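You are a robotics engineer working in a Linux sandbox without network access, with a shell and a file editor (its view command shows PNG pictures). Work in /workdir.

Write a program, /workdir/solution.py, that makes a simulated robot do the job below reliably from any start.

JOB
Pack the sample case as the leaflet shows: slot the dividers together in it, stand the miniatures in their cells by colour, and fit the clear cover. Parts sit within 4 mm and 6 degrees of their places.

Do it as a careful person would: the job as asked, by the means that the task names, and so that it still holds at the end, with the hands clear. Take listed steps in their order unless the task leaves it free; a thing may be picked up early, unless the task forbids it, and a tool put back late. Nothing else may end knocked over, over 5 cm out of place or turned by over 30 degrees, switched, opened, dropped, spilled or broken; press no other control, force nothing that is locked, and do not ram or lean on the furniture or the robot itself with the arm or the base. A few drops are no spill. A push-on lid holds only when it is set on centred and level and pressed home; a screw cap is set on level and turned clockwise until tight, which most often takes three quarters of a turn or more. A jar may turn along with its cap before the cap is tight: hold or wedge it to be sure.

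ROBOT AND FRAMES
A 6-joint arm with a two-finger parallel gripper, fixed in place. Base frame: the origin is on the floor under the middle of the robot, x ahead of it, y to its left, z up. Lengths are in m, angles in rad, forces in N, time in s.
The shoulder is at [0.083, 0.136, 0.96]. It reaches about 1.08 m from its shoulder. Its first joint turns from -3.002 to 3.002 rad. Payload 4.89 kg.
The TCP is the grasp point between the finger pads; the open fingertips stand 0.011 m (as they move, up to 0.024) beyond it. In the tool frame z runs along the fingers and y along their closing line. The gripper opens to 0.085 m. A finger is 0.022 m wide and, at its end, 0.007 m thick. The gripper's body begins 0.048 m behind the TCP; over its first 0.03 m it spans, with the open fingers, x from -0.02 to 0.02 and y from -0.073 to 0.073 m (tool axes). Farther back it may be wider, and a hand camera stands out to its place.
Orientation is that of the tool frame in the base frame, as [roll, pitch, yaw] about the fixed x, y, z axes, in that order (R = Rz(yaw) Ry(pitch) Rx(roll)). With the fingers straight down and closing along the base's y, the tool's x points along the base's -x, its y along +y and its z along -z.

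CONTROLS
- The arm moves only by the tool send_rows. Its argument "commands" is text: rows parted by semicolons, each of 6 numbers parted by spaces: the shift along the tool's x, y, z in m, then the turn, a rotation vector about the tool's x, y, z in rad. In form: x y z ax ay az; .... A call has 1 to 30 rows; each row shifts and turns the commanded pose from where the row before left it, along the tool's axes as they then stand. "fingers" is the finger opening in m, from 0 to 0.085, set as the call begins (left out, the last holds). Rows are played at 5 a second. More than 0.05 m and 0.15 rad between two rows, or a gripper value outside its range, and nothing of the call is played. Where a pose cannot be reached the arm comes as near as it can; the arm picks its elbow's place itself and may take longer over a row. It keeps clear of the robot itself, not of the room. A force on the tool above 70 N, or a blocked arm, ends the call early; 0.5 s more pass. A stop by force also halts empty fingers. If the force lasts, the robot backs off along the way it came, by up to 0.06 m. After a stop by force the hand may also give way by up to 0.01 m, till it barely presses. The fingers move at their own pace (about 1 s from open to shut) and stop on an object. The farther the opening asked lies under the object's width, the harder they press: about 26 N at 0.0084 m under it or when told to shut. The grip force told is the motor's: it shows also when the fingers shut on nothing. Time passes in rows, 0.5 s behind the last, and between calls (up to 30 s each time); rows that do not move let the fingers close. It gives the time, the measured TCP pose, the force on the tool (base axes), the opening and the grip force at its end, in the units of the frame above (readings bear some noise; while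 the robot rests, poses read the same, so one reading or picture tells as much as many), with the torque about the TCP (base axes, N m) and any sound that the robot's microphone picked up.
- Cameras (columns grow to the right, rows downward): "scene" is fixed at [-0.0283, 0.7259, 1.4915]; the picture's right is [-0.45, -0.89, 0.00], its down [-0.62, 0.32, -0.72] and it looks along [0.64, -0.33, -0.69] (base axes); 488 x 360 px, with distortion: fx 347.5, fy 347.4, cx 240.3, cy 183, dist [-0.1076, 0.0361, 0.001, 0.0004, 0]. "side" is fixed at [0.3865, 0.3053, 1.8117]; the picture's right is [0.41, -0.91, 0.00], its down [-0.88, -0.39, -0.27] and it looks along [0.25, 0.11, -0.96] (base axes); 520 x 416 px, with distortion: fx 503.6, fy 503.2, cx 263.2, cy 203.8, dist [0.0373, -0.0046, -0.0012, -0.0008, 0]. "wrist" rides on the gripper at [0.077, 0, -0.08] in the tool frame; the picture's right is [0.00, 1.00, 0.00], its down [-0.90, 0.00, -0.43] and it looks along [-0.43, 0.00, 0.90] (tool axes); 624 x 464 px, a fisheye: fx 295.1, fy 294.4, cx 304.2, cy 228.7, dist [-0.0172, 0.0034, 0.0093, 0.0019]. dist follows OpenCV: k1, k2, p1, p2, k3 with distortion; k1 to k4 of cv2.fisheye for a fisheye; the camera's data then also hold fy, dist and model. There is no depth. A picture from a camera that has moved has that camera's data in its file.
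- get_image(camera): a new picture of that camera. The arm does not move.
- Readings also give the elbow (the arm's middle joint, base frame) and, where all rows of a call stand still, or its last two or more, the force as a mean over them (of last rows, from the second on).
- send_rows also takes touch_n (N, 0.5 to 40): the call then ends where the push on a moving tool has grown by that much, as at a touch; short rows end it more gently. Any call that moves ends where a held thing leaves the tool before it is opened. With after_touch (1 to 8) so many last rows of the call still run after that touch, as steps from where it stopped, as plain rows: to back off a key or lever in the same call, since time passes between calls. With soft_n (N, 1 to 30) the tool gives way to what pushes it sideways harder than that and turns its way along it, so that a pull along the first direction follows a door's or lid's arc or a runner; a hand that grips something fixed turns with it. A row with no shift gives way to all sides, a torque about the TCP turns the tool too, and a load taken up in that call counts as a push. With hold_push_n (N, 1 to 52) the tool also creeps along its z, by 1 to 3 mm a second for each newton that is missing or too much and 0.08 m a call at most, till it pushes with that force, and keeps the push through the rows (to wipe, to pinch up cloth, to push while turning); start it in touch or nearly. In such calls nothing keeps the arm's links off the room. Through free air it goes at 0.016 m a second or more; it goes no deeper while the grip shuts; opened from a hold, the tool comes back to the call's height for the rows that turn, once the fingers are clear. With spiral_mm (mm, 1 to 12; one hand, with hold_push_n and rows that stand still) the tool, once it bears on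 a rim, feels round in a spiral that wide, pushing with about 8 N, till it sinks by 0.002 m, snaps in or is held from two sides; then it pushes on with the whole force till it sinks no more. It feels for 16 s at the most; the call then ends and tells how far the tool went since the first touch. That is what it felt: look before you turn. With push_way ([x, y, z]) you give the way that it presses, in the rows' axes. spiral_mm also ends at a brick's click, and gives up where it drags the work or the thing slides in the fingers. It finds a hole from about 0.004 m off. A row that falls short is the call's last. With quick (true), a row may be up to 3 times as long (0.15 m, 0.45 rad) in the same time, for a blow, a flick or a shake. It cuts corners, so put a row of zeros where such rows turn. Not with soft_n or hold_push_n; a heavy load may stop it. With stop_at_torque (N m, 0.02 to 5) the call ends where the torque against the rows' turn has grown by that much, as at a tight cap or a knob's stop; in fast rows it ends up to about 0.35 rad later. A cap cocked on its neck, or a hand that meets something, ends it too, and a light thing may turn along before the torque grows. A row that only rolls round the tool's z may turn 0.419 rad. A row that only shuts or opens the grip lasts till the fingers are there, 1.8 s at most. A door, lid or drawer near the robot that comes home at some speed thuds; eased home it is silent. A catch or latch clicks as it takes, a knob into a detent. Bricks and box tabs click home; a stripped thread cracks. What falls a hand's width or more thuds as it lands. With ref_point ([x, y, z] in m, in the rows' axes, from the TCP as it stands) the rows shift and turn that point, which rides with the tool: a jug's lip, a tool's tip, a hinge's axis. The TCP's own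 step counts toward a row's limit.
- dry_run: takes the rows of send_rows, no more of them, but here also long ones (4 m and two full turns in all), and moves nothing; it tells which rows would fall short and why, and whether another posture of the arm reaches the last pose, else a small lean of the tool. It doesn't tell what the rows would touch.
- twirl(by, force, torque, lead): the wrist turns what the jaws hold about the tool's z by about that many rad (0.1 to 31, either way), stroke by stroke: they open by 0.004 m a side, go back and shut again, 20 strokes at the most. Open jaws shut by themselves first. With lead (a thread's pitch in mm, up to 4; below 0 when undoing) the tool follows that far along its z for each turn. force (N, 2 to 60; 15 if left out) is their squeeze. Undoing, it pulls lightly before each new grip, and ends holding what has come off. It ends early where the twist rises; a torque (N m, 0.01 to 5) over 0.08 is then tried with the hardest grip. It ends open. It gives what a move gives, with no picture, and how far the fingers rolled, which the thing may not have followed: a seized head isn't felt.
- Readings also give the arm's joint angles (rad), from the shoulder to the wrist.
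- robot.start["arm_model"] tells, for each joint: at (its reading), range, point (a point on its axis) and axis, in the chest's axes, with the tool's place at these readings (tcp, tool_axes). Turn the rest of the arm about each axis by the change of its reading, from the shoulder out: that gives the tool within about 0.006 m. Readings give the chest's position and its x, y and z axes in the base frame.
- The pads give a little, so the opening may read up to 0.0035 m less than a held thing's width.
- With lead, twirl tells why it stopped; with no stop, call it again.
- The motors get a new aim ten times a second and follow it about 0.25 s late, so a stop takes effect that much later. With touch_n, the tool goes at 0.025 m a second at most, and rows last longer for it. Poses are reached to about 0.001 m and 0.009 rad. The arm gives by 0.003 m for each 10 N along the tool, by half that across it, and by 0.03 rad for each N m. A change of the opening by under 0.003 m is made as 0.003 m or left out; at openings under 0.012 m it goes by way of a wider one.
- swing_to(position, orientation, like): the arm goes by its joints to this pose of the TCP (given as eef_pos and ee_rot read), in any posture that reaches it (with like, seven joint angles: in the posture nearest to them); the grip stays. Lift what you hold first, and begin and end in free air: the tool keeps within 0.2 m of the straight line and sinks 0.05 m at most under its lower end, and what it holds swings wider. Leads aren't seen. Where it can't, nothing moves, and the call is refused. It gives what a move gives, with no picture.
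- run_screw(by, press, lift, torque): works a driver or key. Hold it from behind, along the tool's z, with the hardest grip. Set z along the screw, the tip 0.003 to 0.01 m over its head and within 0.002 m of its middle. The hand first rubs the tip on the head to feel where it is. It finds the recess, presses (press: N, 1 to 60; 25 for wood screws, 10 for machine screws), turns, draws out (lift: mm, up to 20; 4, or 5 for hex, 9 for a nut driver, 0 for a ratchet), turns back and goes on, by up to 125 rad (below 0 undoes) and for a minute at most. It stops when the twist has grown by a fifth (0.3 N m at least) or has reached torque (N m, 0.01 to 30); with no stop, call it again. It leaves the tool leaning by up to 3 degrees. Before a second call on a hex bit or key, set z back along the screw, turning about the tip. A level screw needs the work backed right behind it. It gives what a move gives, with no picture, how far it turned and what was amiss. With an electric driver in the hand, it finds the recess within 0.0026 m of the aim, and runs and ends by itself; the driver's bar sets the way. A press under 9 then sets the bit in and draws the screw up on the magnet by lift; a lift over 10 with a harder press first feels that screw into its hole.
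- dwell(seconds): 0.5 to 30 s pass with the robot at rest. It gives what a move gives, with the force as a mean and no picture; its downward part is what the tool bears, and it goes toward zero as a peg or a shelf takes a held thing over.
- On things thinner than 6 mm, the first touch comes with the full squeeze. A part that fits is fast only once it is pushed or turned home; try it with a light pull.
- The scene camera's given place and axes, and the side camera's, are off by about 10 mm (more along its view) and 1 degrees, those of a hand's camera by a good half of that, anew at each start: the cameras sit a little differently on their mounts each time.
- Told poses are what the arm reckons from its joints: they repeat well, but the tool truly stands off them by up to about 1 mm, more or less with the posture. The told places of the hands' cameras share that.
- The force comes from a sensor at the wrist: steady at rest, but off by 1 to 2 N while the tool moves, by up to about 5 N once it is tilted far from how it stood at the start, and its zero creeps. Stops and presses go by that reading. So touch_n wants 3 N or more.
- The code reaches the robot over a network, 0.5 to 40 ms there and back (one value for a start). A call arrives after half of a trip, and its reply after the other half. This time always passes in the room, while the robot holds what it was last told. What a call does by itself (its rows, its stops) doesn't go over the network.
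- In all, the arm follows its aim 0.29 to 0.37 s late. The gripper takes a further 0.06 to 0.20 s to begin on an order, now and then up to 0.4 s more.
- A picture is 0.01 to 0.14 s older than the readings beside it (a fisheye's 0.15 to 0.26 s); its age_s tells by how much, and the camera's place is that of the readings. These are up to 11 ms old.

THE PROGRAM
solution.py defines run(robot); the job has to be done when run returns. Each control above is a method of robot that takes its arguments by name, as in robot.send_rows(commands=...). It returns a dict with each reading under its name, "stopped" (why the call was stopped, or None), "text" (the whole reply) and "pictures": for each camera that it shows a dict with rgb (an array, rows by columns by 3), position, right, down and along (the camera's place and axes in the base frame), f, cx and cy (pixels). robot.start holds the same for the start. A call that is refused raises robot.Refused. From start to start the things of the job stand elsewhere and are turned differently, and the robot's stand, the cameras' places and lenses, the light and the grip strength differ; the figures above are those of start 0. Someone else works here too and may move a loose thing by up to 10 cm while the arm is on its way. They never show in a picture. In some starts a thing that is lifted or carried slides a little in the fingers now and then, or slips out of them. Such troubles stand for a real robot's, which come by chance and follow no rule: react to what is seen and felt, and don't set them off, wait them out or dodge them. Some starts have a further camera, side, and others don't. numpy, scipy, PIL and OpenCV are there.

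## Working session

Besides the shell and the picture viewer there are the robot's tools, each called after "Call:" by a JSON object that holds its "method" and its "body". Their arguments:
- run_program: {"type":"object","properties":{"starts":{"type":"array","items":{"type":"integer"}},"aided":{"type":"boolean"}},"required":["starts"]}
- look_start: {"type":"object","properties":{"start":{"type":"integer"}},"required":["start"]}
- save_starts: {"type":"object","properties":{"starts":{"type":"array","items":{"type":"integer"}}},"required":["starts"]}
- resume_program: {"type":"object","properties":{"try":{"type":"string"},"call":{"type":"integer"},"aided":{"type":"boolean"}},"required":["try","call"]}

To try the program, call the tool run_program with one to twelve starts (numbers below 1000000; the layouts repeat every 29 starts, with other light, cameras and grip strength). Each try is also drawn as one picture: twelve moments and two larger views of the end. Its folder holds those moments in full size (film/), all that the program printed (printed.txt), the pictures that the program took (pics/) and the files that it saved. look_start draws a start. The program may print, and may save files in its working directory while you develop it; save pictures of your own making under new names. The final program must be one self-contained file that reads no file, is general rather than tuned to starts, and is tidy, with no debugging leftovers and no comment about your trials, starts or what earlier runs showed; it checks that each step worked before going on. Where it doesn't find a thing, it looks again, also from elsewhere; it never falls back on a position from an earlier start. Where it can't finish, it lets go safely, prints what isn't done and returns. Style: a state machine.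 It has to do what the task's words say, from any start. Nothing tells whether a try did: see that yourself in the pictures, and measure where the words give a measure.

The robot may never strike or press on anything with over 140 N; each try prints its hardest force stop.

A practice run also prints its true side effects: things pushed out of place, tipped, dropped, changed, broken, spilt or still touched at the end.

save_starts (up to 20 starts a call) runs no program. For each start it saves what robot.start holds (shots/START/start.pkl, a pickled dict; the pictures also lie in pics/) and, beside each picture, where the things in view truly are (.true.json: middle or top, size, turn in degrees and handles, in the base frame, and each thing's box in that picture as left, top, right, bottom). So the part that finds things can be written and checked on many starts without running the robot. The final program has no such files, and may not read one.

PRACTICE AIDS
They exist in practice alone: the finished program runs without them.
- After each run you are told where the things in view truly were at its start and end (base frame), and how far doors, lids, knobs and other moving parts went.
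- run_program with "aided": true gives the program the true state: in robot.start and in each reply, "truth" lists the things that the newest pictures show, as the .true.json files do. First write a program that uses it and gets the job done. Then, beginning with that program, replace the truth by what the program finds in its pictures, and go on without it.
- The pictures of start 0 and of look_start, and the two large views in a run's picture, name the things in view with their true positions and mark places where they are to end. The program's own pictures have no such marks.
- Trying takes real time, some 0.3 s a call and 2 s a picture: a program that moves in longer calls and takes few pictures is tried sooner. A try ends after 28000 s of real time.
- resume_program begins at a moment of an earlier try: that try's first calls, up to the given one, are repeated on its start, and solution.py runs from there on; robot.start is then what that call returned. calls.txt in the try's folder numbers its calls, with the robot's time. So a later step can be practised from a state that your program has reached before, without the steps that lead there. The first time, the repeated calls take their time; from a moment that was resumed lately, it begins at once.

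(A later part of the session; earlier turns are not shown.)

View /workdir/tmp/a.png

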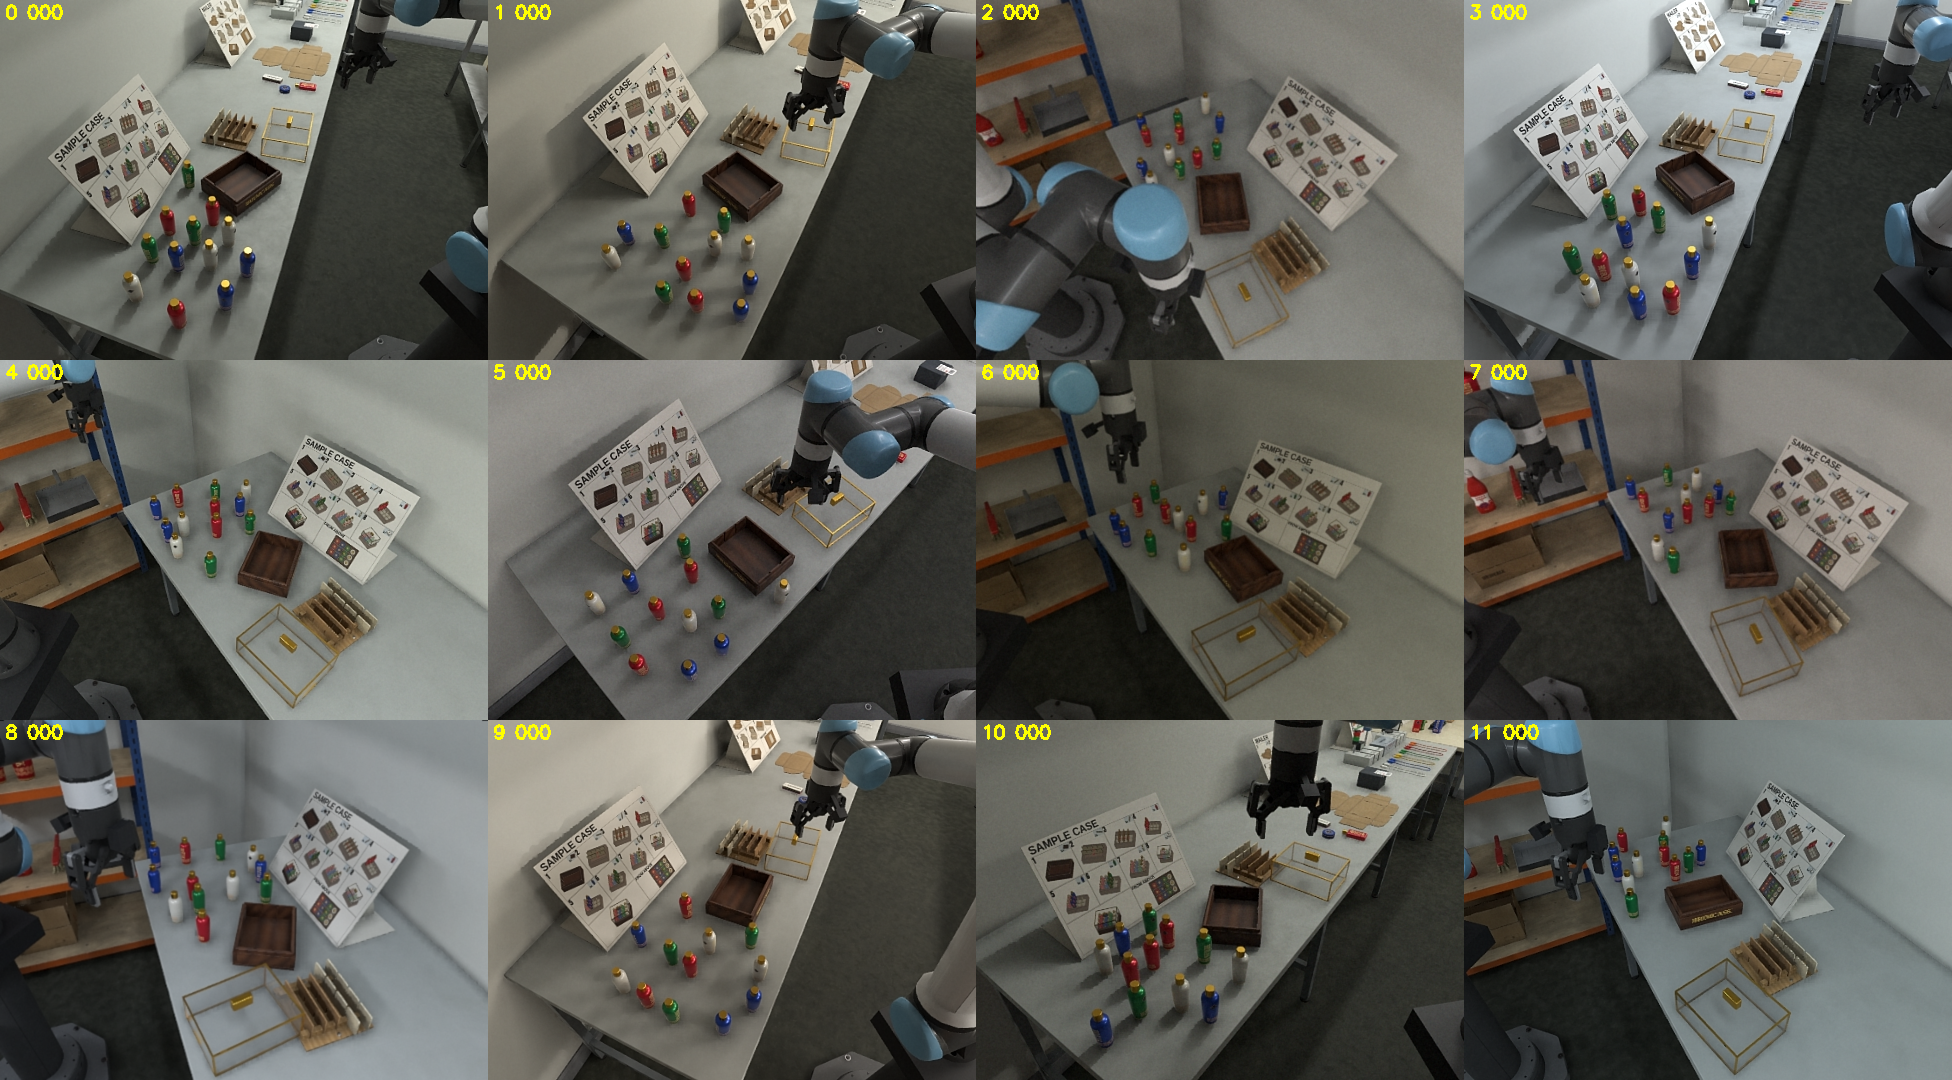

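View /workdir/tmp/b.png

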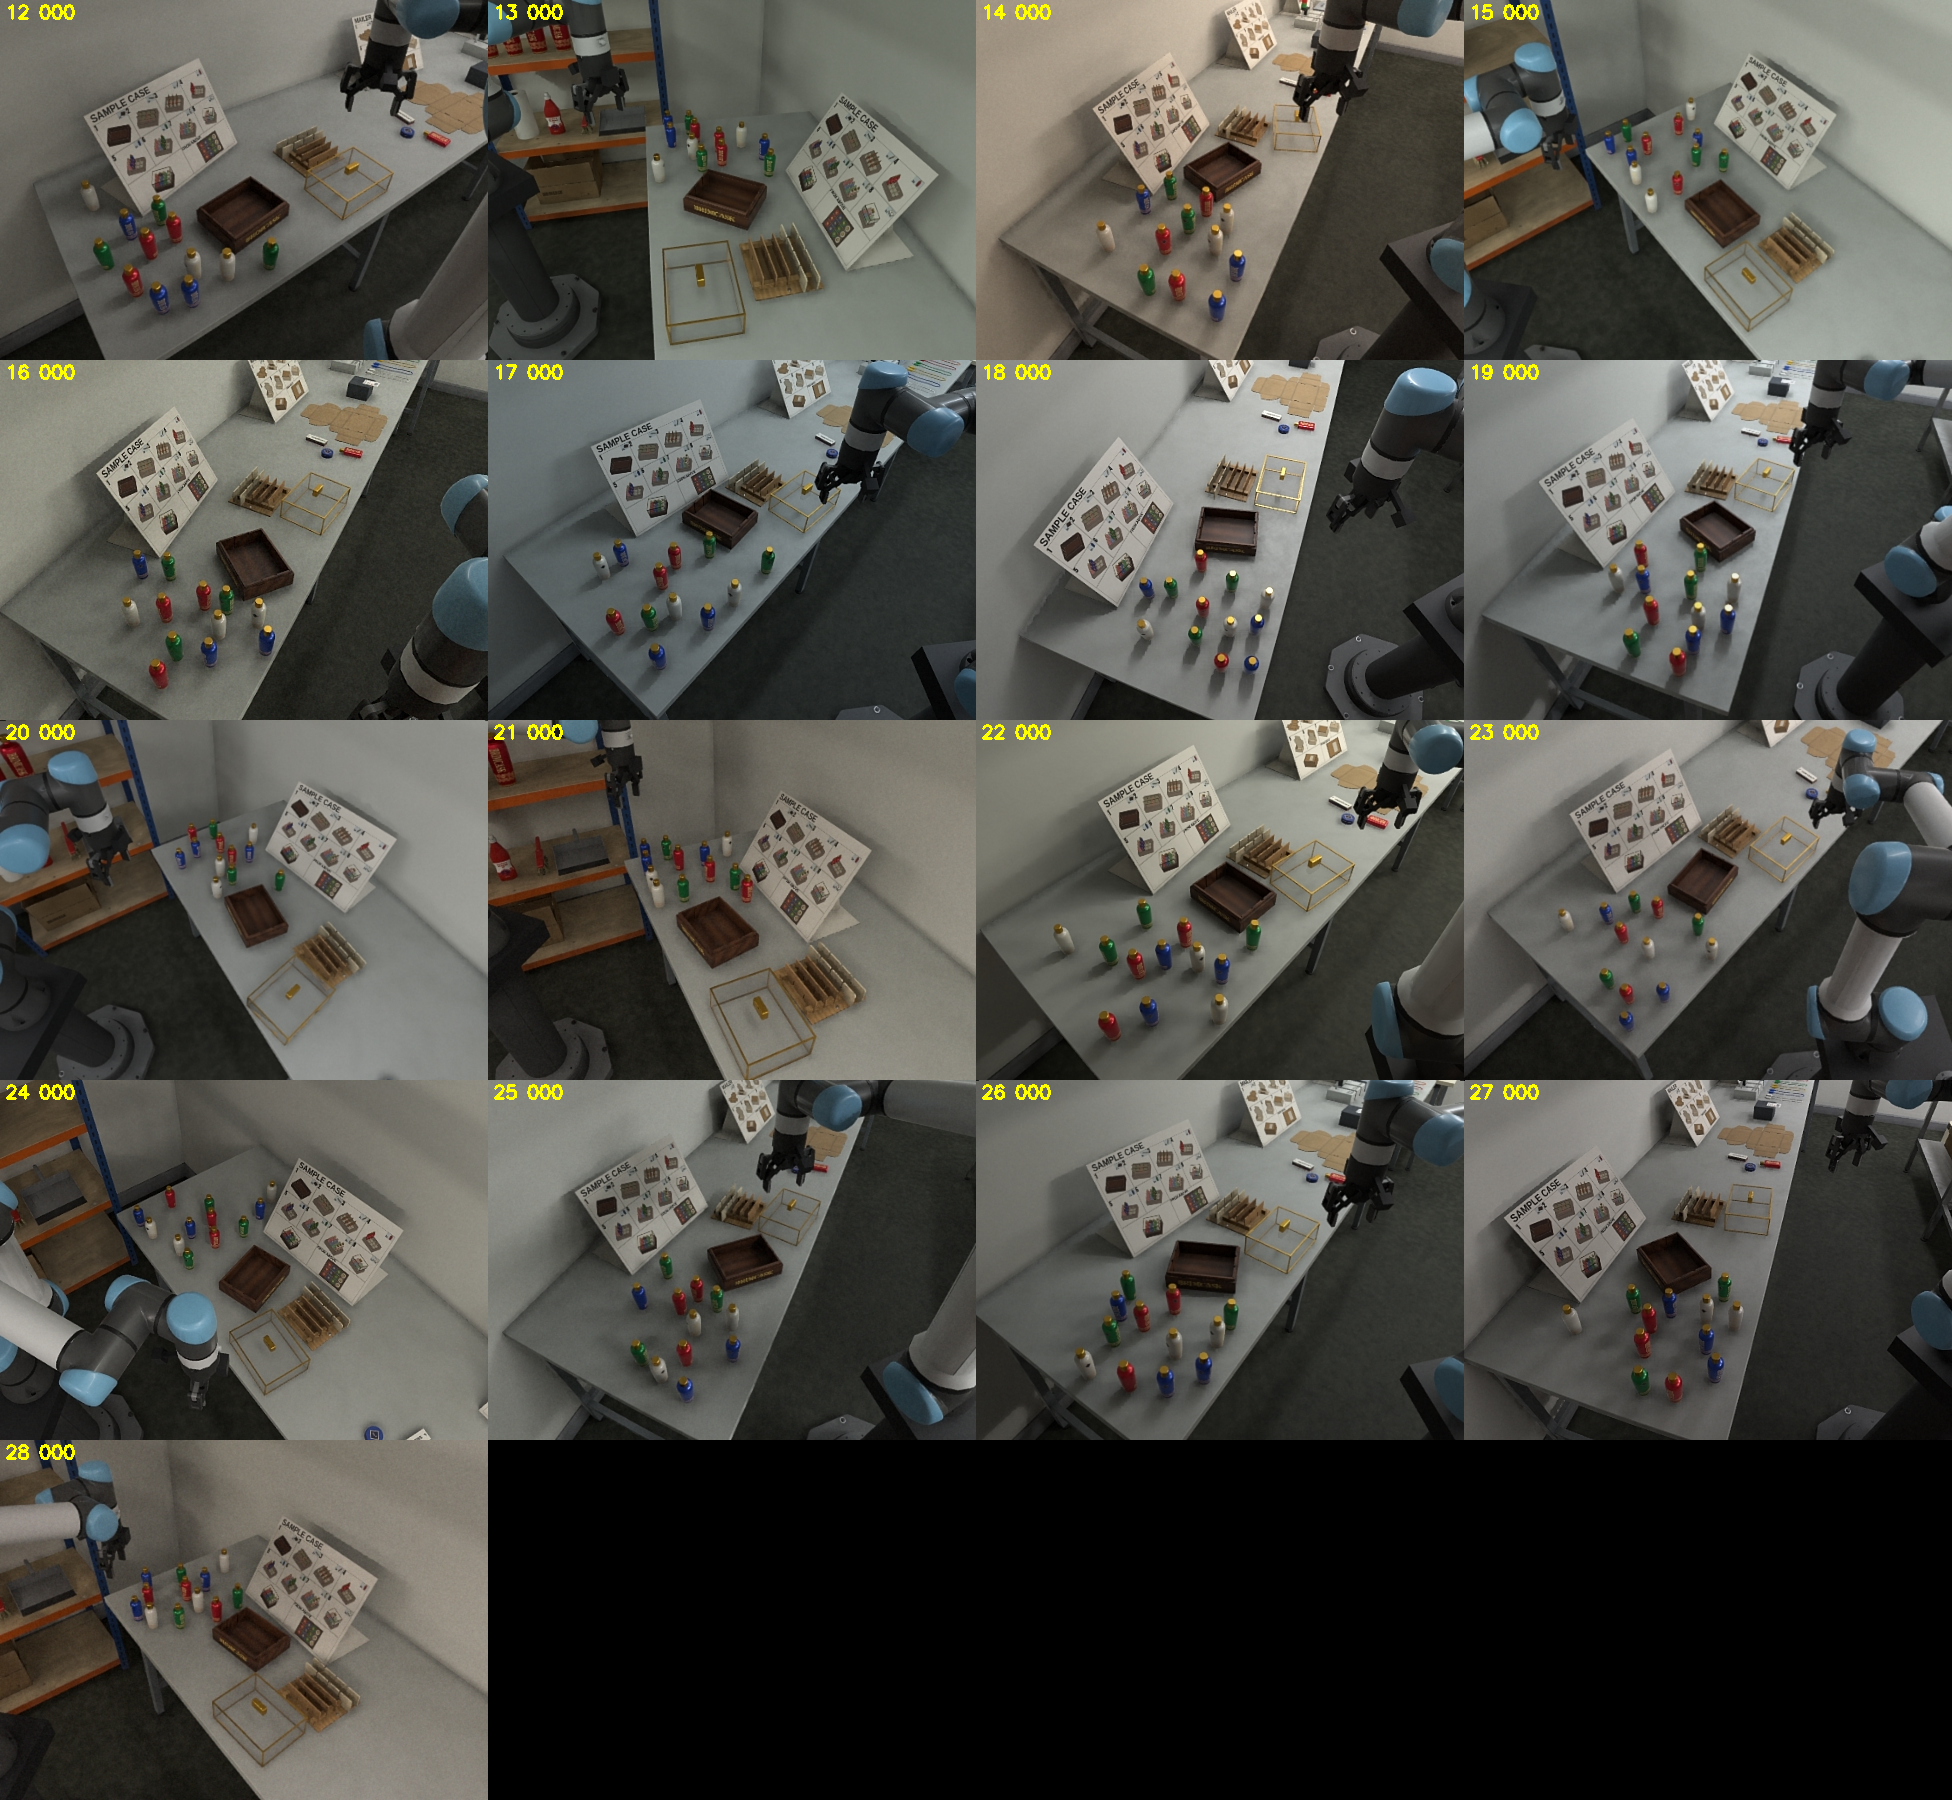

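View /workdir/tmp/c.png

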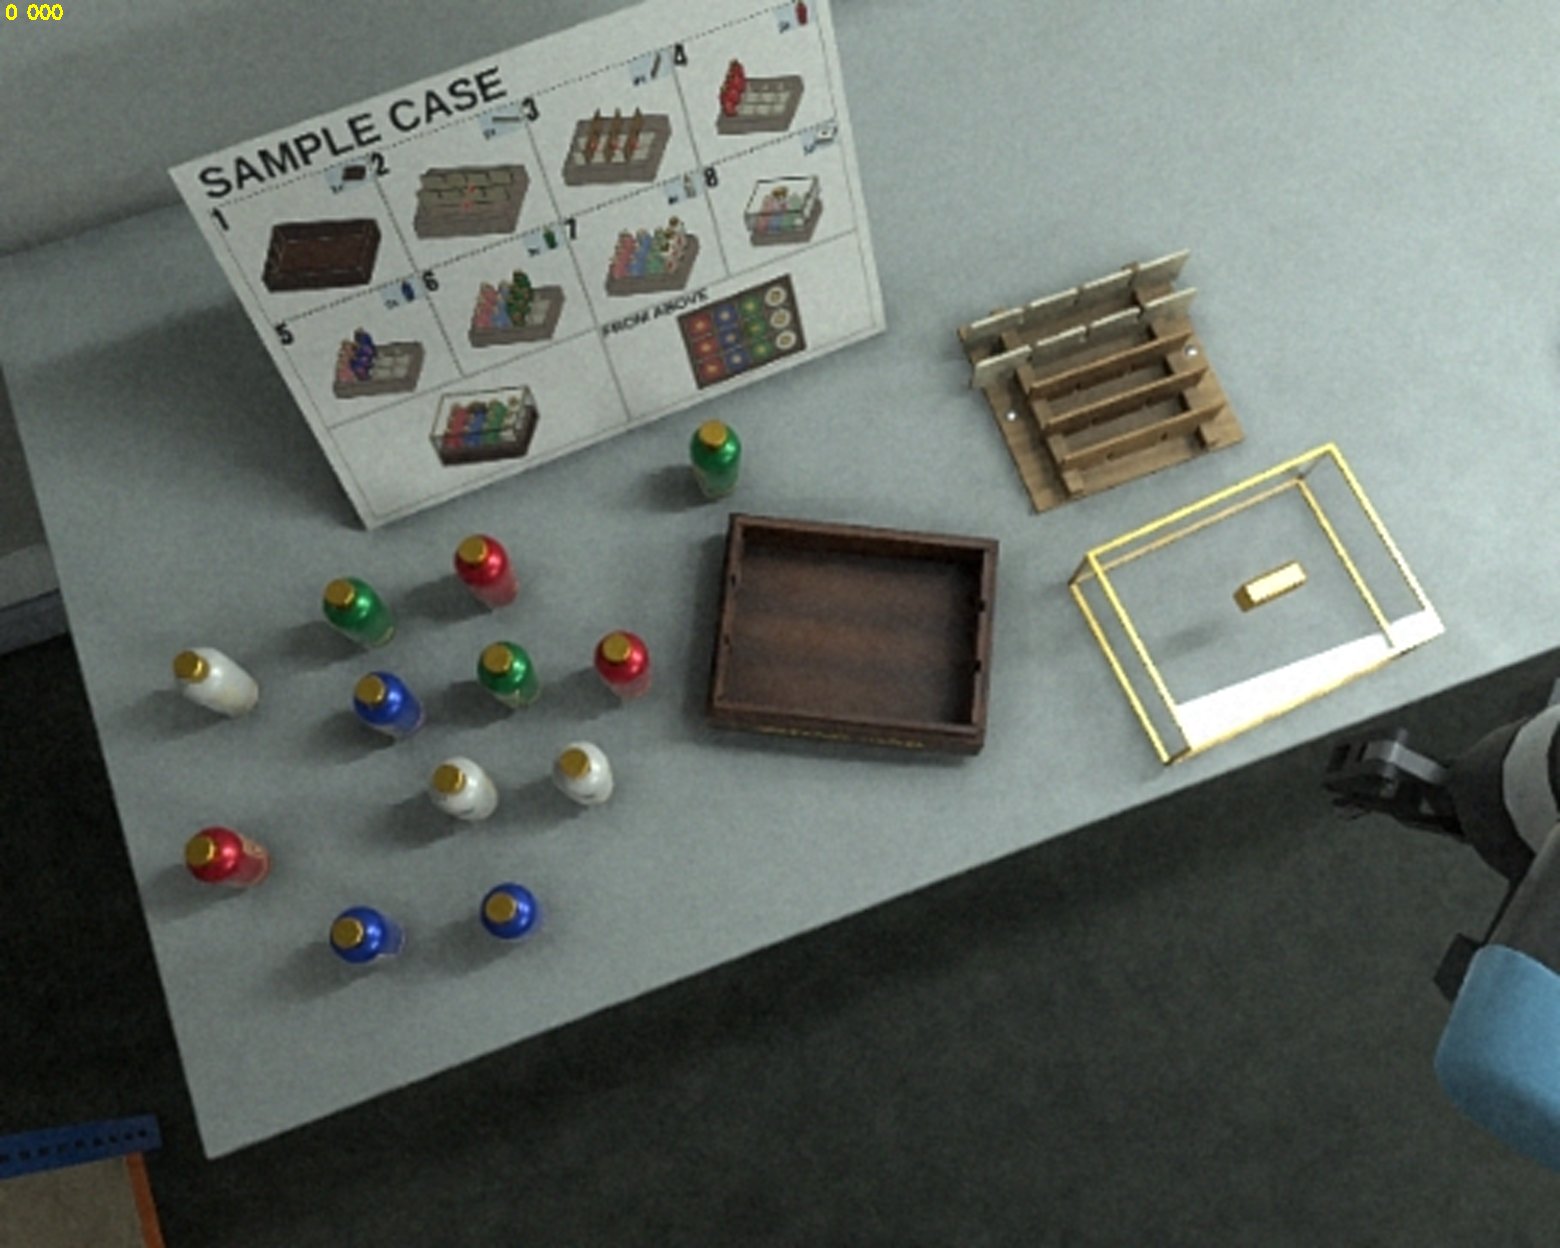

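```bash
cd /workdir; cat > dev/tab.py <<'E'
import json,glob,pickle,numpy as np
names=set()
for s in range(40):
    st=pickle.load(open(f'shots/{s}/start.pkl','rb'))
    T={}
    for f in glob.glob(f'shots/{s}/pics/*.true.json'):
        for t in json.load(open(f))['things']:
            T[(t['name'],tuple(t['centre']))]=t; names.add((t['name'],tuple(t['size']),tuple(t['foot_top_z'])))
    T=list(T.values())
    c=[t for t in T if t['name']=='sample case']
    d=[t for t in T if 'divider' in t['name']]
    m=np.array([t['centre'][:2] for t in T if 'mini' in t['name']])
    dm=np.linalg.norm(m[:,None]-m[None],axis=2)+np.eye(len(m))
    print(s,list(st['pictures']),st['eef_pos'],'case',c[0]['centre'][:2],c[0]['yaw'],'div',d[0]['centre'][:2],[x['yaw'] for x in d],'n',len(m),'r %.2f %.2f'%(np.hypot(*m.T).min(),np.hypot(*m.T).max()),'mind %.3f'%dm.min(), [t['name'] for t in T if 'mini' not in t['name'] and 'div' not in t['name']][1:])
for n in sorted(names): print(n)
E
python3 dev/tab.py
```

```text
0 ['scene', 'wrist', 'side'] [0.6129, 0.0418, 1.0402] case [0.655, 0.373] 109.0 div [0.935, 0.309] [-45.0, -45.0, -45.0, -45.0, -45.0] n 10 r 0.63 0.89 mind 0.071 []
1 ['scene', 'wrist', 'side'] [0.5515, 0.3184, 1.0262] case [0.616, 0.464] 27.0 div [0.87, 0.375] [-45.0, -45.0, -45.0, -45.0, -45.0] n 10 r 0.63 0.98 mind 0.072 []
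2 ['scene', 'wrist', 'side'] [0.6205, 0.0141, 1.0372] case [0.611, 0.4] -69.0 div [0.868, 0.305] [-45.0, -45.0, -45.0, -45.0, -45.0] n 10 r 0.55 0.93 mind 0.069 []
3 ['scene', 'wrist', 'side'] [0.4366, -0.0487, 1.0101] case [0.671, 0.369] 12.0 div [0.94, 0.304] [-45.0, -45.0, -45.0, -45.0, -45.0] n 10 r 0.62 0.90 mind 0.070 []
4 ['scene', 'wrist', 'side'] [0.1161, 0.526, 1.1009] case [0.654, 0.435] -99.0 div [0.87, 0.304] [-45.0, -45.0, -45.0, -45.0, -45.0] n 10 r 0.58 0.90 mind 0.076 []
5 ['scene', 'wrist', 'side'] [0.4987, 0.352, 1.0054] case [0.509, 0.454] 42.0 div [0.799, 0.375] [-45.0, -45.0, -45.0, -45.0, -46.0] n 10 r 0.59 0.93 mind 0.083 []
6 ['scene', 'wrist', 'side'] [0.3771, 0.4152, 1.0601] case [0.673, 0.43] 128.0 div [0.87, 0.304] [-45.0, -45.0, -45.0, -45.0, -45.0] n 10 r 0.57 0.95 mind 0.078 []
7 ['scene', 'wrist', 'side'] [0.1631, 0.4068, 0.9993] case [0.69, 0.529] 110.0 div [0.907, 0.408] [-45.0, -45.0, -45.0, -45.0, -45.0] n 10 r 0.66 0.95 mind 0.075 []
8 ['scene', 'wrist', 'side'] [0.5581, 0.0516, 1.0651] case [0.728, 0.364] 108.0 div [0.94, 0.233] [-45.0, -45.0, -45.0, -45.0, -45.0] n 10 r 0.54 0.87 mind 0.067 []
9 ['scene', 'wrist', 'side'] [0.6011, 0.1039, 1.001] case [0.648, 0.289] -43.0 div [0.905, 0.198] [-45.0, -45.0, -45.0, -45.0, -45.0] n 10 r 0.50 0.85 mind 0.065 []
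10 ['scene', 'wrist', 'side'] [0.3699, 0.3695, 1.1029] case [0.556, 0.422] 165.0 div [0.834, 0.339] [-45.0, -45.0, -45.0, -45.0, -45.0] n 10 r 0.58 0.86 mind 0.066 []
11 ['scene', 'wrist', 'side'] [0.5441, 0.1151, 1.035] case [0.682, 0.444] -142.0 div [0.94, 0.304] [-45.0, -45.0, -45.0, -45.0, -45.0] n 10 r 0.60 0.92 mind 0.060 []
12 ['scene', 'wrist', 'side'] [0.53, 0.1824, 1.075] case [0.472, 0.448] -38.0 div [0.799, 0.304] [-45.0, -45.0, -45.0, -45.0, -45.0] n 10 r 0.49 0.97 mind 0.065 []
13 ['scene', 'wrist', 'side'] [0.4452, 0.2395, 1.0348] case [0.686, 0.402] 9.0 div [0.94, 0.304] [-45.0, -45.0, -45.0, -45.0, -45.0] n 10 r 0.66 0.94 mind 0.066 []
14 ['scene', 'wrist', 'side'] [0.3587, 0.2659, 1.0754] case [0.59, 0.408] -66.0 div [0.834, 0.269] [-45.0, -45.0, -45.0, -45.0, -45.0] n 10 r 0.55 0.88 mind 0.070 []
15 ['scene', 'wrist', 'side'] [0.2444, 0.3631, 1.0899] case [0.648, 0.486] -44.0 div [0.905, 0.41] [-45.0, -45.0, -45.0, -45.0, -45.0] n 10 r 0.73 1.07 mind 0.076 []
16 ['scene', 'wrist', 'side'] [0.0037, 0.5026, 1.036] case [0.572, 0.513] 8.0 div [0.905, 0.41] [-45.0, -45.0, -45.0, -45.0, -45.0] n 10 r 0.65 1.03 mind 0.059 []
17 ['scene', 'wrist', 'side'] [0.4407, 0.3086, 1.0298] case [0.666, 0.573] -131.0 div [0.87, 0.446] [-45.0, -45.0, -45.0, -45.0, -45.0] n 10 r 0.65 1.03 mind 0.067 []
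18 ['scene', 'wrist', 'side'] [0.3284, 0.3502, 1.1016] case [0.632, 0.48] -122.0 div [0.851, 0.394] [-45.0, -45.0, -45.0, -45.0, -45.0] n 10 r 0.63 0.95 mind 0.070 []
19 ['scene', 'wrist', 'side'] [0.3939, 0.1842, 1.0371] case [0.514, 0.395] -165.0 div [0.799, 0.304] [-45.0, -45.0, -45.0, -45.0, -45.0] n 10 r 0.56 0.86 mind 0.062 []
20 ['scene', 'wrist', 'side'] [0.2828, 0.3345, 1.0561] case [0.623, 0.483] -53.0 div [0.905, 0.41] [-45.0, -45.0, -45.0, -45.0, -45.0] n 10 r 0.72 1.02 mind 0.070 []
21 ['scene', 'wrist', 'side'] [0.3013, 0.4321, 1.0523] case [0.619, 0.293] 143.0 div [0.94, 0.233] [-45.0, -45.0, -45.0, -45.0, -45.0] n 10 r 0.57 0.87 mind 0.073 []
22 ['scene', 'wrist', 'side'] [0.5585, 0.0446, 1.0105] case [0.577, 0.393] -137.0 div [0.795, 0.309] [-45.0, -45.0, -45.0, -45.0, -45.0] n 10 r 0.54 0.93 mind 0.069 []
23 ['scene', 'wrist', 'side'] [0.622, 0.0295, 1.0156] case [0.632, 0.396] -38.0 div [0.87, 0.304] [-45.0, -45.0, -45.0, -45.0, -45.0] n 10 r 0.59 0.97 mind 0.074 []
24 ['scene', 'wrist', 'side'] [0.5976, -0.0271, 1.0763] case [0.645, 0.464] -118.0 div [0.87, 0.375] [-45.0, -45.0, -45.0, -45.0, -45.0] n 10 r 0.64 1.07 mind 0.066 []
25 ['scene', 'wrist', 'side'] [0.5763, 0.184, 1.0549] case [0.612, 0.267] -88.0 div [0.905, 0.198] [-45.0, -44.0, -45.0, -45.0, -45.0] n 10 r 0.53 0.83 mind 0.064 []
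26 ['scene', 'wrist', 'side'] [0.4056, 0.2213, 1.0338] case [0.596, 0.517] -108.0 div [0.87, 0.375] [-45.0, -45.0, -45.0, -45.0, -45.0] n 10 r 0.62 0.91 mind 0.071 []
27 ['scene', 'wrist', 'side'] [0.5502, 0.0188, 1.0421] case [0.682, 0.494] -175.0 div [0.94, 0.304] [-45.0, -45.0, -45.0, -45.0, -45.0] n 10 r 0.63 1.01 mind 0.070 []
28 ['scene', 'wrist', 'side'] [0.2475, 0.5232, 1.0092] case [0.633, 0.538] 142.0 div [0.87, 0.375] [-45.0, -45.0, -45.0, -45.0, -45.0] n 10 r 0.64 1.02 mind 0.074 []
29 ['scene', 'wrist', 'side'] [0.5425, 0.0243, 1.0813] case [0.655, 0.373] 109.0 div [0.935, 0.309] [-45.0, -45.0, -45.0, -45.0, -45.0] n 10 r 0.63 0.89 mind 0.071 []
30 ['scene', 'wrist', 'side'] [0.283, 0.5397, 1.0392] case [0.616, 0.464] 27.0 div [0.87, 0.375] [-45.0, -45.0, -45.0, -45.0, -45.0] n 10 r 0.63 0.98 mind 0.072 []
31 ['scene', 'wrist', 'side'] [0.5128, 0.2417, 0.9983] case [0.611, 0.4] -69.0 div [0.869, 0.305] [-45.0, -45.0, -45.0, -45.0, -45.0] n 10 r 0.55 0.93 mind 0.069 []
32 ['scene', 'wrist', 'side'] [0.5527, 0.0908, 1.0845] case [0.671, 0.369] 12.0 div [0.94, 0.304] [-45.0, -45.0, -45.0, -45.0, -45.0] n 10 r 0.62 0.90 mind 0.070 []
33 ['scene', 'wrist', 'side'] [0.2994, 0.3716, 1.0413] case [0.654, 0.435] -99.0 div [0.87, 0.304] [-45.0, -45.0, -45.0, -45.0, -45.0] n 10 r 0.58 0.90 mind 0.077 []
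34 ['scene', 'wrist', 'side'] [0.4627, 0.2272, 1.0093] case [0.509, 0.453] 42.0 div [0.799, 0.375] [-45.0, -45.0, -45.0, -45.0, -46.0] n 10 r 0.59 0.93 mind 0.084 []
35 ['scene', 'wrist', 'side'] [0.4778, -0.0343, 1.033] case [0.673, 0.43] 128.0 div [0.87, 0.304] [-45.0, -45.0, -45.0, -45.0, -45.0] n 10 r 0.57 0.95 mind 0.078 []
36 ['scene', 'wrist', 'side'] [0.1046, 0.4366, 1.0835] case [0.69, 0.529] 110.0 div [0.907, 0.408] [-45.0, -45.0, -45.0, -45.0, -45.0] n 10 r 0.66 0.95 mind 0.075 []
37 ['scene', 'wrist', 'side'] [0.273, 0.4858, 1.0286] case [0.727, 0.364] 108.0 div [0.94, 0.234] [-45.0, -45.0, -45.0, -45.0, -45.0] n 10 r 0.54 0.87 mind 0.067 []
38 ['scene', 'wrist', 'side'] [0.3757, 0.3124, 1.0834] case [0.648, 0.289] -43.0 div [0.905, 0.198] [-45.0, -45.0, -45.0, -45.0, -45.0] n 10 r 0.50 0.85 mind 0.064 []
39 ['scene', 'wrist', 'side'] [0.1885, 0.4184, 1.0126] case [0.556, 0.422] 165.0 div [0.834, 0.339] [-45.0, -45.0, -45.0, -45.0, -45.0] n 10 r 0.58 0.86 mind 0.066 []
('blue miniature', (0.037, 0.037, 0.098), (0.74, 0.838))
('green miniature', (0.037, 0.037, 0.098), (0.74, 0.838))
('long divider', (0.179, 0.003, 0.044), (0.746, 0.79))
('red miniature', (0.037, 0.037, 0.098), (0.74, 0.838))
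('sample case', (0.195, 0.151, 0.054), (0.74, 0.794))
('short divider', (0.127, 0.003, 0.044), (0.746, 0.79))
('white miniature', (0.037, 0.037, 0.098), (0.74, 0.838))
```

```bash
cd /workdir; cat > dev/geo.py <<'E'
import numpy as np, cv2, pickle, json, glob
def axes(p): return np.array([p['right'],p['down'],p['along']],float)
def project(p,X):
    X=np.asarray(X,float); c=(X-np.array(p['position']))@axes(p).T
    k=p['dist']
    if p['model']=='fisheye':
        r=np.hypot(c[...,0],c[...,1])+1e-12; t=np.arctan2(r,c[...,2]); t2=t*t
        s=t*(1+t2*(k[0]+t2*(k[1]+t2*(k[2]+t2*k[3]))))/r
        x,y=c[...,0]*s,c[...,1]*s
    else:
        a,b=c[...,0]/c[...,2],c[...,1]/c[...,2]; r2=a*a+b*b
        s=1+r2*(k[0]+r2*(k[1]+r2*k[4]))
        x=a*s+2*k[2]*a*b+k[3]*(r2+2*a*a); y=b*s+k[2]*(r2+2*b*b)+2*k[3]*a*b
    return np.stack([x*p['f']+p['cx'],y*p['fy']+p['cy']],-1)
def ray(p,uv):
    uv=np.asarray(uv,float).reshape(-1,1,2)
    K=np.array([[p['f'],0,p['cx']],[0,p['fy'],p['cy']],[0,0,1]])
    if p['model']=='fisheye': n=cv2.fisheye.undistortPoints(uv,K,np.array(p['dist'],float))
    else: n=cv2.undistortPoints(uv,K,np.array(p['dist'],float))
    d=np.c_[n.reshape(-1,2),np.ones(len(n))]@axes(p)
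    return d/np.linalg.norm(d,axis=1,keepdims=True)
def onz(p,uv,z):
    d=ray(p,uv); o=np.array(p['position']); return o+d*((z-o[2])/d[:,2])[:,None]
def tri(obs):
    A=np.zeros((3,3));b=np.zeros(3)
    for p,uv in obs:
        d=ray(p,uv)[0]; M=np.eye(3)-np.outer(d,d); A+=M; b+=M@np.array(p['position'])
    return np.linalg.solve(A,b)
def start(s): return pickle.load(open(f'/workdir/shots/{s}/start.pkl','rb'))
def truth(s):
    T={}
    for f in sorted(glob.glob(f'/workdir/shots/{s}/pics/*.true.json')):
        for t in json.load(open(f))['things']: T[(t['name'],tuple(t['centre']))]=t
    return list(T.values())
def planeview(p,o,ex,ey,w,h,res):
    u,v=np.meshgrid((np.arange(w)-w/2+.5)*res,(np.arange(h)-h/2+.5)*res)
    X=np.array(o)+u[...,None]*np.array(ex)+v[...,None]*np.array(ey)
    m=project(p,X).astype(np.float32)
    return cv2.remap(p['rgb'],m[...,0],m[...,1],cv2.INTER_CUBIC)
def save(f,rgb): cv2.imwrite(f,np.ascontiguousarray(rgb[...,::-1]))
E
cd dev; python3 -c "
from geo import *
s=start(0); P=s['pictures']
print('leaflet TL',tri([(P['scene'],(48,156)),(P['side'],(56,56))]))
print('leaflet BL',tri([(P['scene'],(131,246)),(P['side'],(123,176))]))
print('leaflet BR',tri([(P['scene'],(189,165)),(P['side'],(295,109))]))
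print('knob',tri([(P['scene'],(289,120)),(P['side'],(425,194)),(P['wrist'],(371,297))]))
print('cover',onz(P['side'],[(357,195),(390,255),(464,216),(433,160)],0.74))
print('table',onz(P['side'],[(69,386),(519,215),(0,120)],0.74))
for i in range(29):
    T=truth(i); d=np.array([t['centre'] for t in T if 'long' in t['name']])[:,:2]-[0.06,0]
    m=np.array([t['centre'] for t in T if 'mini' in t['name']])[:,:2]-[0.06,0]
    print(i,np.hypot(*d.T).round(3),(d@[.7071,.7071]).round(3),(d@[.7071,-.7071]).round(3),np.sort(np.hypot(*m.T))[-3:].round(3))
"

```

```text
leaflet TL [0.68981144 0.84508792 1.01150146]
leaflet BL [0.59199116 0.74213319 0.73194324]
leaflet BR [0.94033538 0.45991511 0.64210493]
knob [0.78512797 0.12739413 0.82637315]
cover [[0.76553818 0.24739124 0.74      ]
 [0.66898831 0.13402998 0.74      ]
 [0.81611229 0.01730455 0.74      ]
 [0.91241737 0.12144051 0.74      ]]
table [[ 0.15956945  0.62647096  0.74      ]
 [ 0.86679836 -0.09009368  0.74      ]
 [ 0.59634727  1.06037914  0.74      ]]
0 [0.928 0.959] [0.837 0.868] [0.4   0.407] [0.831 0.843 0.846]
1 [0.893 0.921] [0.838 0.868] [0.308 0.308] [0.846 0.944 0.956]
2 [0.864 0.893] [0.787 0.818] [0.356 0.357] [0.769 0.863 0.907]
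3 [0.931 0.959] [0.837 0.868] [0.407 0.407] [0.803 0.855 0.869]
4 [0.865 0.892] [0.788 0.817] [0.358 0.358] [0.8   0.801 0.869]
5 [0.829 0.857] [0.788 0.817] [0.257 0.257] [0.806 0.85  0.909]
6 [0.865 0.892] [0.788 0.817] [0.358 0.358] [0.796 0.84  0.913]
7 [0.94  0.967] [0.887 0.917] [0.31  0.308] [0.911 0.919 0.92 ]
8 [0.91  0.937] [0.787 0.818] [0.457 0.457] [0.799 0.822 0.83 ]
9 [0.868 0.894] [0.738 0.768] [0.457 0.457] [0.745 0.796 0.81 ]
10 [0.845 0.874] [0.787 0.818] [0.308 0.308] [0.8   0.821 0.834]
11 [0.931 0.959] [0.837 0.868] [0.407 0.407] [0.806 0.865 0.889]
12 [0.799 0.827] [0.738 0.767] [0.308 0.308] [0.771 0.782 0.946]
13 [0.931 0.959] [0.837 0.868] [0.407 0.408] [0.855 0.891 0.9  ]
14 [0.819 0.847] [0.738 0.768] [0.357 0.358] [0.758 0.807 0.857]
15 [0.939 0.967] [0.887 0.917] [0.308 0.308] [0.912 0.942 1.04 ]
16 [0.939 0.97 ] [0.887 0.918] [0.308 0.314] [0.921 0.957 0.999]
17 [0.925 0.953] [0.888 0.918] [0.257 0.257] [0.892 0.982 1.009]
18 [0.884 0.919] [0.838 0.867] [0.281 0.305] [0.849 0.906 0.919]
19 [0.799 0.827] [0.738 0.767] [0.308 0.308] [0.776 0.78  0.827]
20 [0.939 0.967] [0.887 0.917] [0.308 0.308] [0.893 0.907 0.986]
21 [0.91  0.937] [0.787 0.818] [0.457 0.457] [0.748 0.758 0.838]
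22 [0.797 0.827] [0.738 0.767] [0.301 0.308] [0.768 0.779 0.907]
23 [0.865 0.893] [0.788 0.818] [0.358 0.357] [0.788 0.838 0.938]
24 [0.893 0.921] [0.838 0.868] [0.308 0.308] [0.837 0.94  1.035]
25 [0.868 0.898] [0.738 0.767] [0.457 0.467] [0.716 0.781 0.787]
26 [0.893 0.921] [0.838 0.868] [0.308 0.308] [0.861 0.873 0.873]
27 [0.931 0.959] [0.837 0.868] [0.407 0.407] [0.778 0.833 0.973]
28 [0.893 0.921] [0.838 0.868] [0.308 0.308] [0.865 0.866 0.995]
```

```bash
cd /workdir; cat > dev/xlib.py <<'E'
import numpy as np, pickle
from scipy.spatial.transform import Rotation as Rot
def pose(r): return np.array(r['eef_pos'],float), Rot.from_euler('xyz',r['ee_rot']).as_matrix()
def down(az,lean=0.0,leanaz=None):
    # az: direction (deg) in which the camera looks (tool -x)
    a=np.radians(az); x=-np.array([np.cos(a),np.sin(a),0]); z=np.array([0,0,-1.]); R=np.c_[x,np.cross(z,x),z]
    b=a if leanaz is None else np.radians(leanaz)
    return Rot.from_rotvec(np.radians(lean)*np.array([np.sin(b),-np.cos(b),0])).as_matrix()@R
class X:
    def __init__(s,robot):
        s.r=robot; s.last=robot.start; s.p,s.R=pose(robot.start); s.log=[]
    def go(s,p,R=None,step=0.04,**kw):
        p=np.array(p,float); R=s.R if R is None else R
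        w=Rot.from_matrix(s.R.T@R).as_rotvec()
        n=int(max(1,np.ceil(np.linalg.norm(p-s.p)/step),np.ceil(np.linalg.norm(w)/0.14)))
        rows=[];Rc=s.R
        for i in range(n):
            rows.append(np.r_[Rc.T@(p-s.p)/n,w/n]); Rc=Rc@Rot.from_rotvec(w/n).as_matrix()
        for i in range(0,n,30):
            r=s.r.send_rows(commands=';'.join(' '.join('%.6f'%v for v in x) for x in rows[i:i+30]),**kw)
        s.last=r; s.p,s.R=p,R
        q,Q=pose(r)
        print('go',p.round(4),'err mm',((q-p)*1e3).round(1),'mrad',(Rot.from_matrix(Q@R.T).as_rotvec()*1e3).round(1),'F',r['ft_force'],'w',r['gripper_width'],'t',r['clock'],r['stopped'],list(r['pictures']))
        return r
    def pic(s,name,cam='wrist'):
        r=s.r.get_image(camera=cam); s.log.append((name,r,s.last)); return r
    def dump(s): pickle.dump(s.log,open('log.pkl','wb'))
E
cat dev/xlib.py > solution.py; cat >> solution.py <<'E'
def run(robot):
    x=X(robot)
    r=x.go([0.6,0.3,1.05],down(45)); print(r['text']); print(r.keys())
    r=x.pic('over'); print(r['text']); print(r.keys()); print({k:v for k,v in r['pictures']['wrist'].items() if k!='rgb'})
    x.go([0.66,0.53,1.05],down(45,55)); x.pic('leaf')
    x.go([0.73,0.52,0.92],down(45,55)); x.pic('leaf2')
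    x.go([0.66,0.40,0.95],down(19)); x.pic('case')
    x.go([0.68,0.385,0.86],down(19)); x.pic('case2')
    x.go([0.63,0.44,0.85],down(109)); x.pic('case3')
    x.go([0.63,0.44,0.95],down(109))
    x.go([0.62,0.36,0.95],down(19,30))
    x.go([0.57,0.345,0.83],down(19,40)); x.pic('front')
    x.go([0.62,0.36,0.95],down(19,30))
    x.go([0.91,0.28,0.95],down(45,15))
    x.go([0.91,0.28,0.85],down(45,15)); x.pic('rack')
    x.go([0.88,0.32,0.85],down(-45,20,0)); x.pic('rack2')
    x.go([0.88,0.32,0.95],down(-45,20,0))
    x.go([0.79,0.13,0.90],down(40)); x.pic('cover')
    r=x.go([0.79,0.13,0.90],down(40),fingers=0.0); print(r['text'])
    r=x.go([0.79,0.13,0.90],down(40)); x.pic('shut')
    x.dump()
E
```

```text
(no output)
```

Call:
{"method": "run_program", "body": {"starts": [0], "aided": true}}

```text
start 0: the program ran to its end; ended at 33 s after 28 calls; force stops 0; side effects: none; picture: runs/004_start0/film.png
truly, at the start (base frame, m): sample case middle [0.655, 0.373, 0.767], turned 109.0 degrees; long divider middle [0.935, 0.309, 0.768], turned -45.0 degrees; long divider middle [0.962, 0.326, 0.768], turned -45.0 degrees; short divider middle [0.877, 0.241, 0.768], turned -45.0 degrees; short divider middle [0.898, 0.262, 0.768], turned -45.0 degrees; short divider middle [0.919, 0.283, 0.768], turned -45.0 degrees; red miniature middle [0.584, 0.626, 0.789], turned 144.0 degrees; red miniature middle [0.332, 0.69, 0.789], turned 51.0 degrees; red miniature middle [0.562, 0.508, 0.789], turned 58.0 degrees; blue miniature middle [0.326, 0.58, 0.789], turned -39.0 degrees; blue miniature middle [0.379, 0.499, 0.789], turned -74.0 degrees; blue miniature middle [0.469, 0.642, 0.789], turned -63.0 degrees; green miniature middle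 [0.519, 0.693, 0.789], turned -127.0 degrees; green miniature middle [0.728, 0.515, 0.789], turned -108.0 degrees; green miniature middle [0.523, 0.577, 0.789], turned -57.0 degrees; white miniature middle [0.434, 0.759, 0.789], turned -20.0 degrees
truly, at the end (base frame, m): sample case middle [0.655, 0.373, 0.767], turned 109.0 degrees; long divider middle [0.935, 0.309, 0.768], turned -45.0 degrees; long divider middle [0.962, 0.326, 0.768], turned -45.0 degrees; short divider middle [0.877, 0.241, 0.768], turned -45.0 degrees; short divider middle [0.898, 0.262, 0.768], turned -45.0 degrees; short divider middle [0.919, 0.283, 0.768], turned -45.0 degrees; red miniature middle [0.584, 0.626, 0.789], turned 144.0 degrees; red miniature middle [0.332, 0.69, 0.789], turned 51.0 degrees; red miniature middle [0.562, 0.508, 0.789], turned 58.0 degrees; blue miniature middle [0.326, 0.58, 0.789], turned -39.0 degrees; blue miniature middle [0.379, 0.499, 0.789], turned -74.0 degrees; blue miniature middle [0.469, 0.642, 0.789], turned -63.0 degrees; green miniature middle [0.519, 0.693, 0.789], turned -127.0 degrees; green miniature middle [0.728, 0.515, 0.789], turned -108.0 degrees; green miniature middle [0.523, 0.577, 0.789], turned -57.0 degrees; white miniature middle [0.434, 0.759, 0.789], turned -20.0 degrees
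0.2456, 1.1303]), 'right': array([-0.7083,  0.7059, -0.0031]), 'down': array([0.6354, 0.6396, 0.4326]), 'along': array([ 0.3074,  0.3045, -0.9016]), 'f': 295.1, 'cx': 304.2, 'cy': 228.7, 'fy': 294.4, 'dist': array([-0.0172,  0.0034,  0.0093,  0.0019]), 'model': 'fisheye', 'age_s': 0.155}
go [0.66 0.53 1.05] err mm [-0.3 -0.5  0.7] mrad [-2.   0.7 -5.1] F [-1.6, -3.4, -2.4] w 0.0852 t 4.3 None []
go [0.73 0.52 0.92] err mm [-0.6  0.2  0.3] mrad [ 1.7 -1.2 -3.3] F [-1.5, -3.4, -2.5] w 0.0852 t 5.7 None []
go [0.66 0.4  0.95] err mm [-0.3 -0.4  0.9] mrad [ 0.1 -2.1 -0. ] F [0.0, 1.2, -0.6] w 0.0852 t 8.1 None []
go [0.68  0.385 0.86 ] err mm [ 0.4 -0.1  0.1] mrad [ 0.9  2.4 -0. ] F [-0.3, 0.1, -0.4] w 0.0852 t 9.3 None []
go [0.63 0.44 0.85] err mm [-0.2  0.3  0. ] mrad [ 0.5 -1.5  2.2] F [-0.5, -0.1, -0.6] w 0.0852 t 12.4 None []
go [0.63 0.44 0.95] err mm [-0.4  0.   0.2] mrad [ 0.5 -1.5  0.2] F [-0.7, 0.5, -0.9] w 0.0852 t 13.7 None []
go [0.62 0.36 0.95] err mm [-0.2  0.2  0.4] mrad [ 1.8 -0.9  0.8] F [-0.1, -0.5, -0.9] w 0.0852 t 16.7 None []
go [0.57  0.345 0.83 ] err mm [-0.1 -0.1  0.8] mrad [-0.2 -3.1  2. ] F [-0.4, 0.0, -0.5] w 0.0852 t 18.1 None []
go [0.62 0.36 0.95] err mm [-0.2 -0.2  0.6] mrad [-0.   1.7  1.3] F [-0.6, -0.5, -0.7] w 0.0852 t 19.6 None []
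go [0.91 0.28 0.95] err mm [-0.4  0.   1.1] mrad [-0.9 -1.2  1.8] F [0.5, -0.3, -0.1] w 0.0852 t 21.8 None []
go [0.91 0.28 0.85] err mm [0.3 0.6 0.8] mrad [-0.9 -4.   1.3] F [-0.7, -0.3, -1.0] w 0.0852 t 23.1 None []
go [0.88 0.32 0.85] err mm [ 0.5 -0.2  0.9] mrad [ 4.6 -4.6  1.5] F [0.3, -0.4, 0.1] w 0.0852 t 26.1 None []
go [0.88 0.32 0.95] err mm [0.5 0.  1. ] mrad [ 2.6 -3.8  4. ] F [0.4, -0.3, -1.2] w 0.0852 t 27.4 None []
go [0.79 0.13 0.9 ] err mm [ 0.6 -0.2  0.8] mrad [ 2.  -4.9  1.5] F [-0.4, 0.4, 0.1] w 0.0852 t 30.2 None []
go [0.79 0.13 0.9 ] err mm [ 0.6 -0.1  0.5] mrad [ 0.7 -3.3  0.5] F [-0.2, 0.0, 0.4] w 0.0 t 32.1 None []
clock: 32.1
eef_pos: [0.7906, 0.1299, 0.9005]
ee_rot: [-3.14, 0.003, -2.443]
ft_force: [-0.2, 0.0, 0.4]
mean force: [-0.33, 0.18, 0.15]
ft_torque: [0.01, -0.03, 0.0]
gripper_width: 0.0
finger_force: 19.5
joint angles: [-0.005, 0.677, 0.0, 1.285, 1.965, 1.569, -0.705]
elbow: [0.3261, 0.005, 1.291]
joints allow a turn about the tool's z of: [3.665, -2.269]
chest position: [-0.0001, 0.0, 0.9601]
chest axes: [[1.0, 0.0, 0.0], [0.0, 1.0, 0.0], [0.0, 0.0, 1.0]]
go [0.79 0.13 0.9 ] err mm [ 0.6 -0.1  0.5] mrad [ 0.7 -3.3  0.5] F [-0.3, 0.3, 0.3] w 0.0 t 32.9 None []
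```

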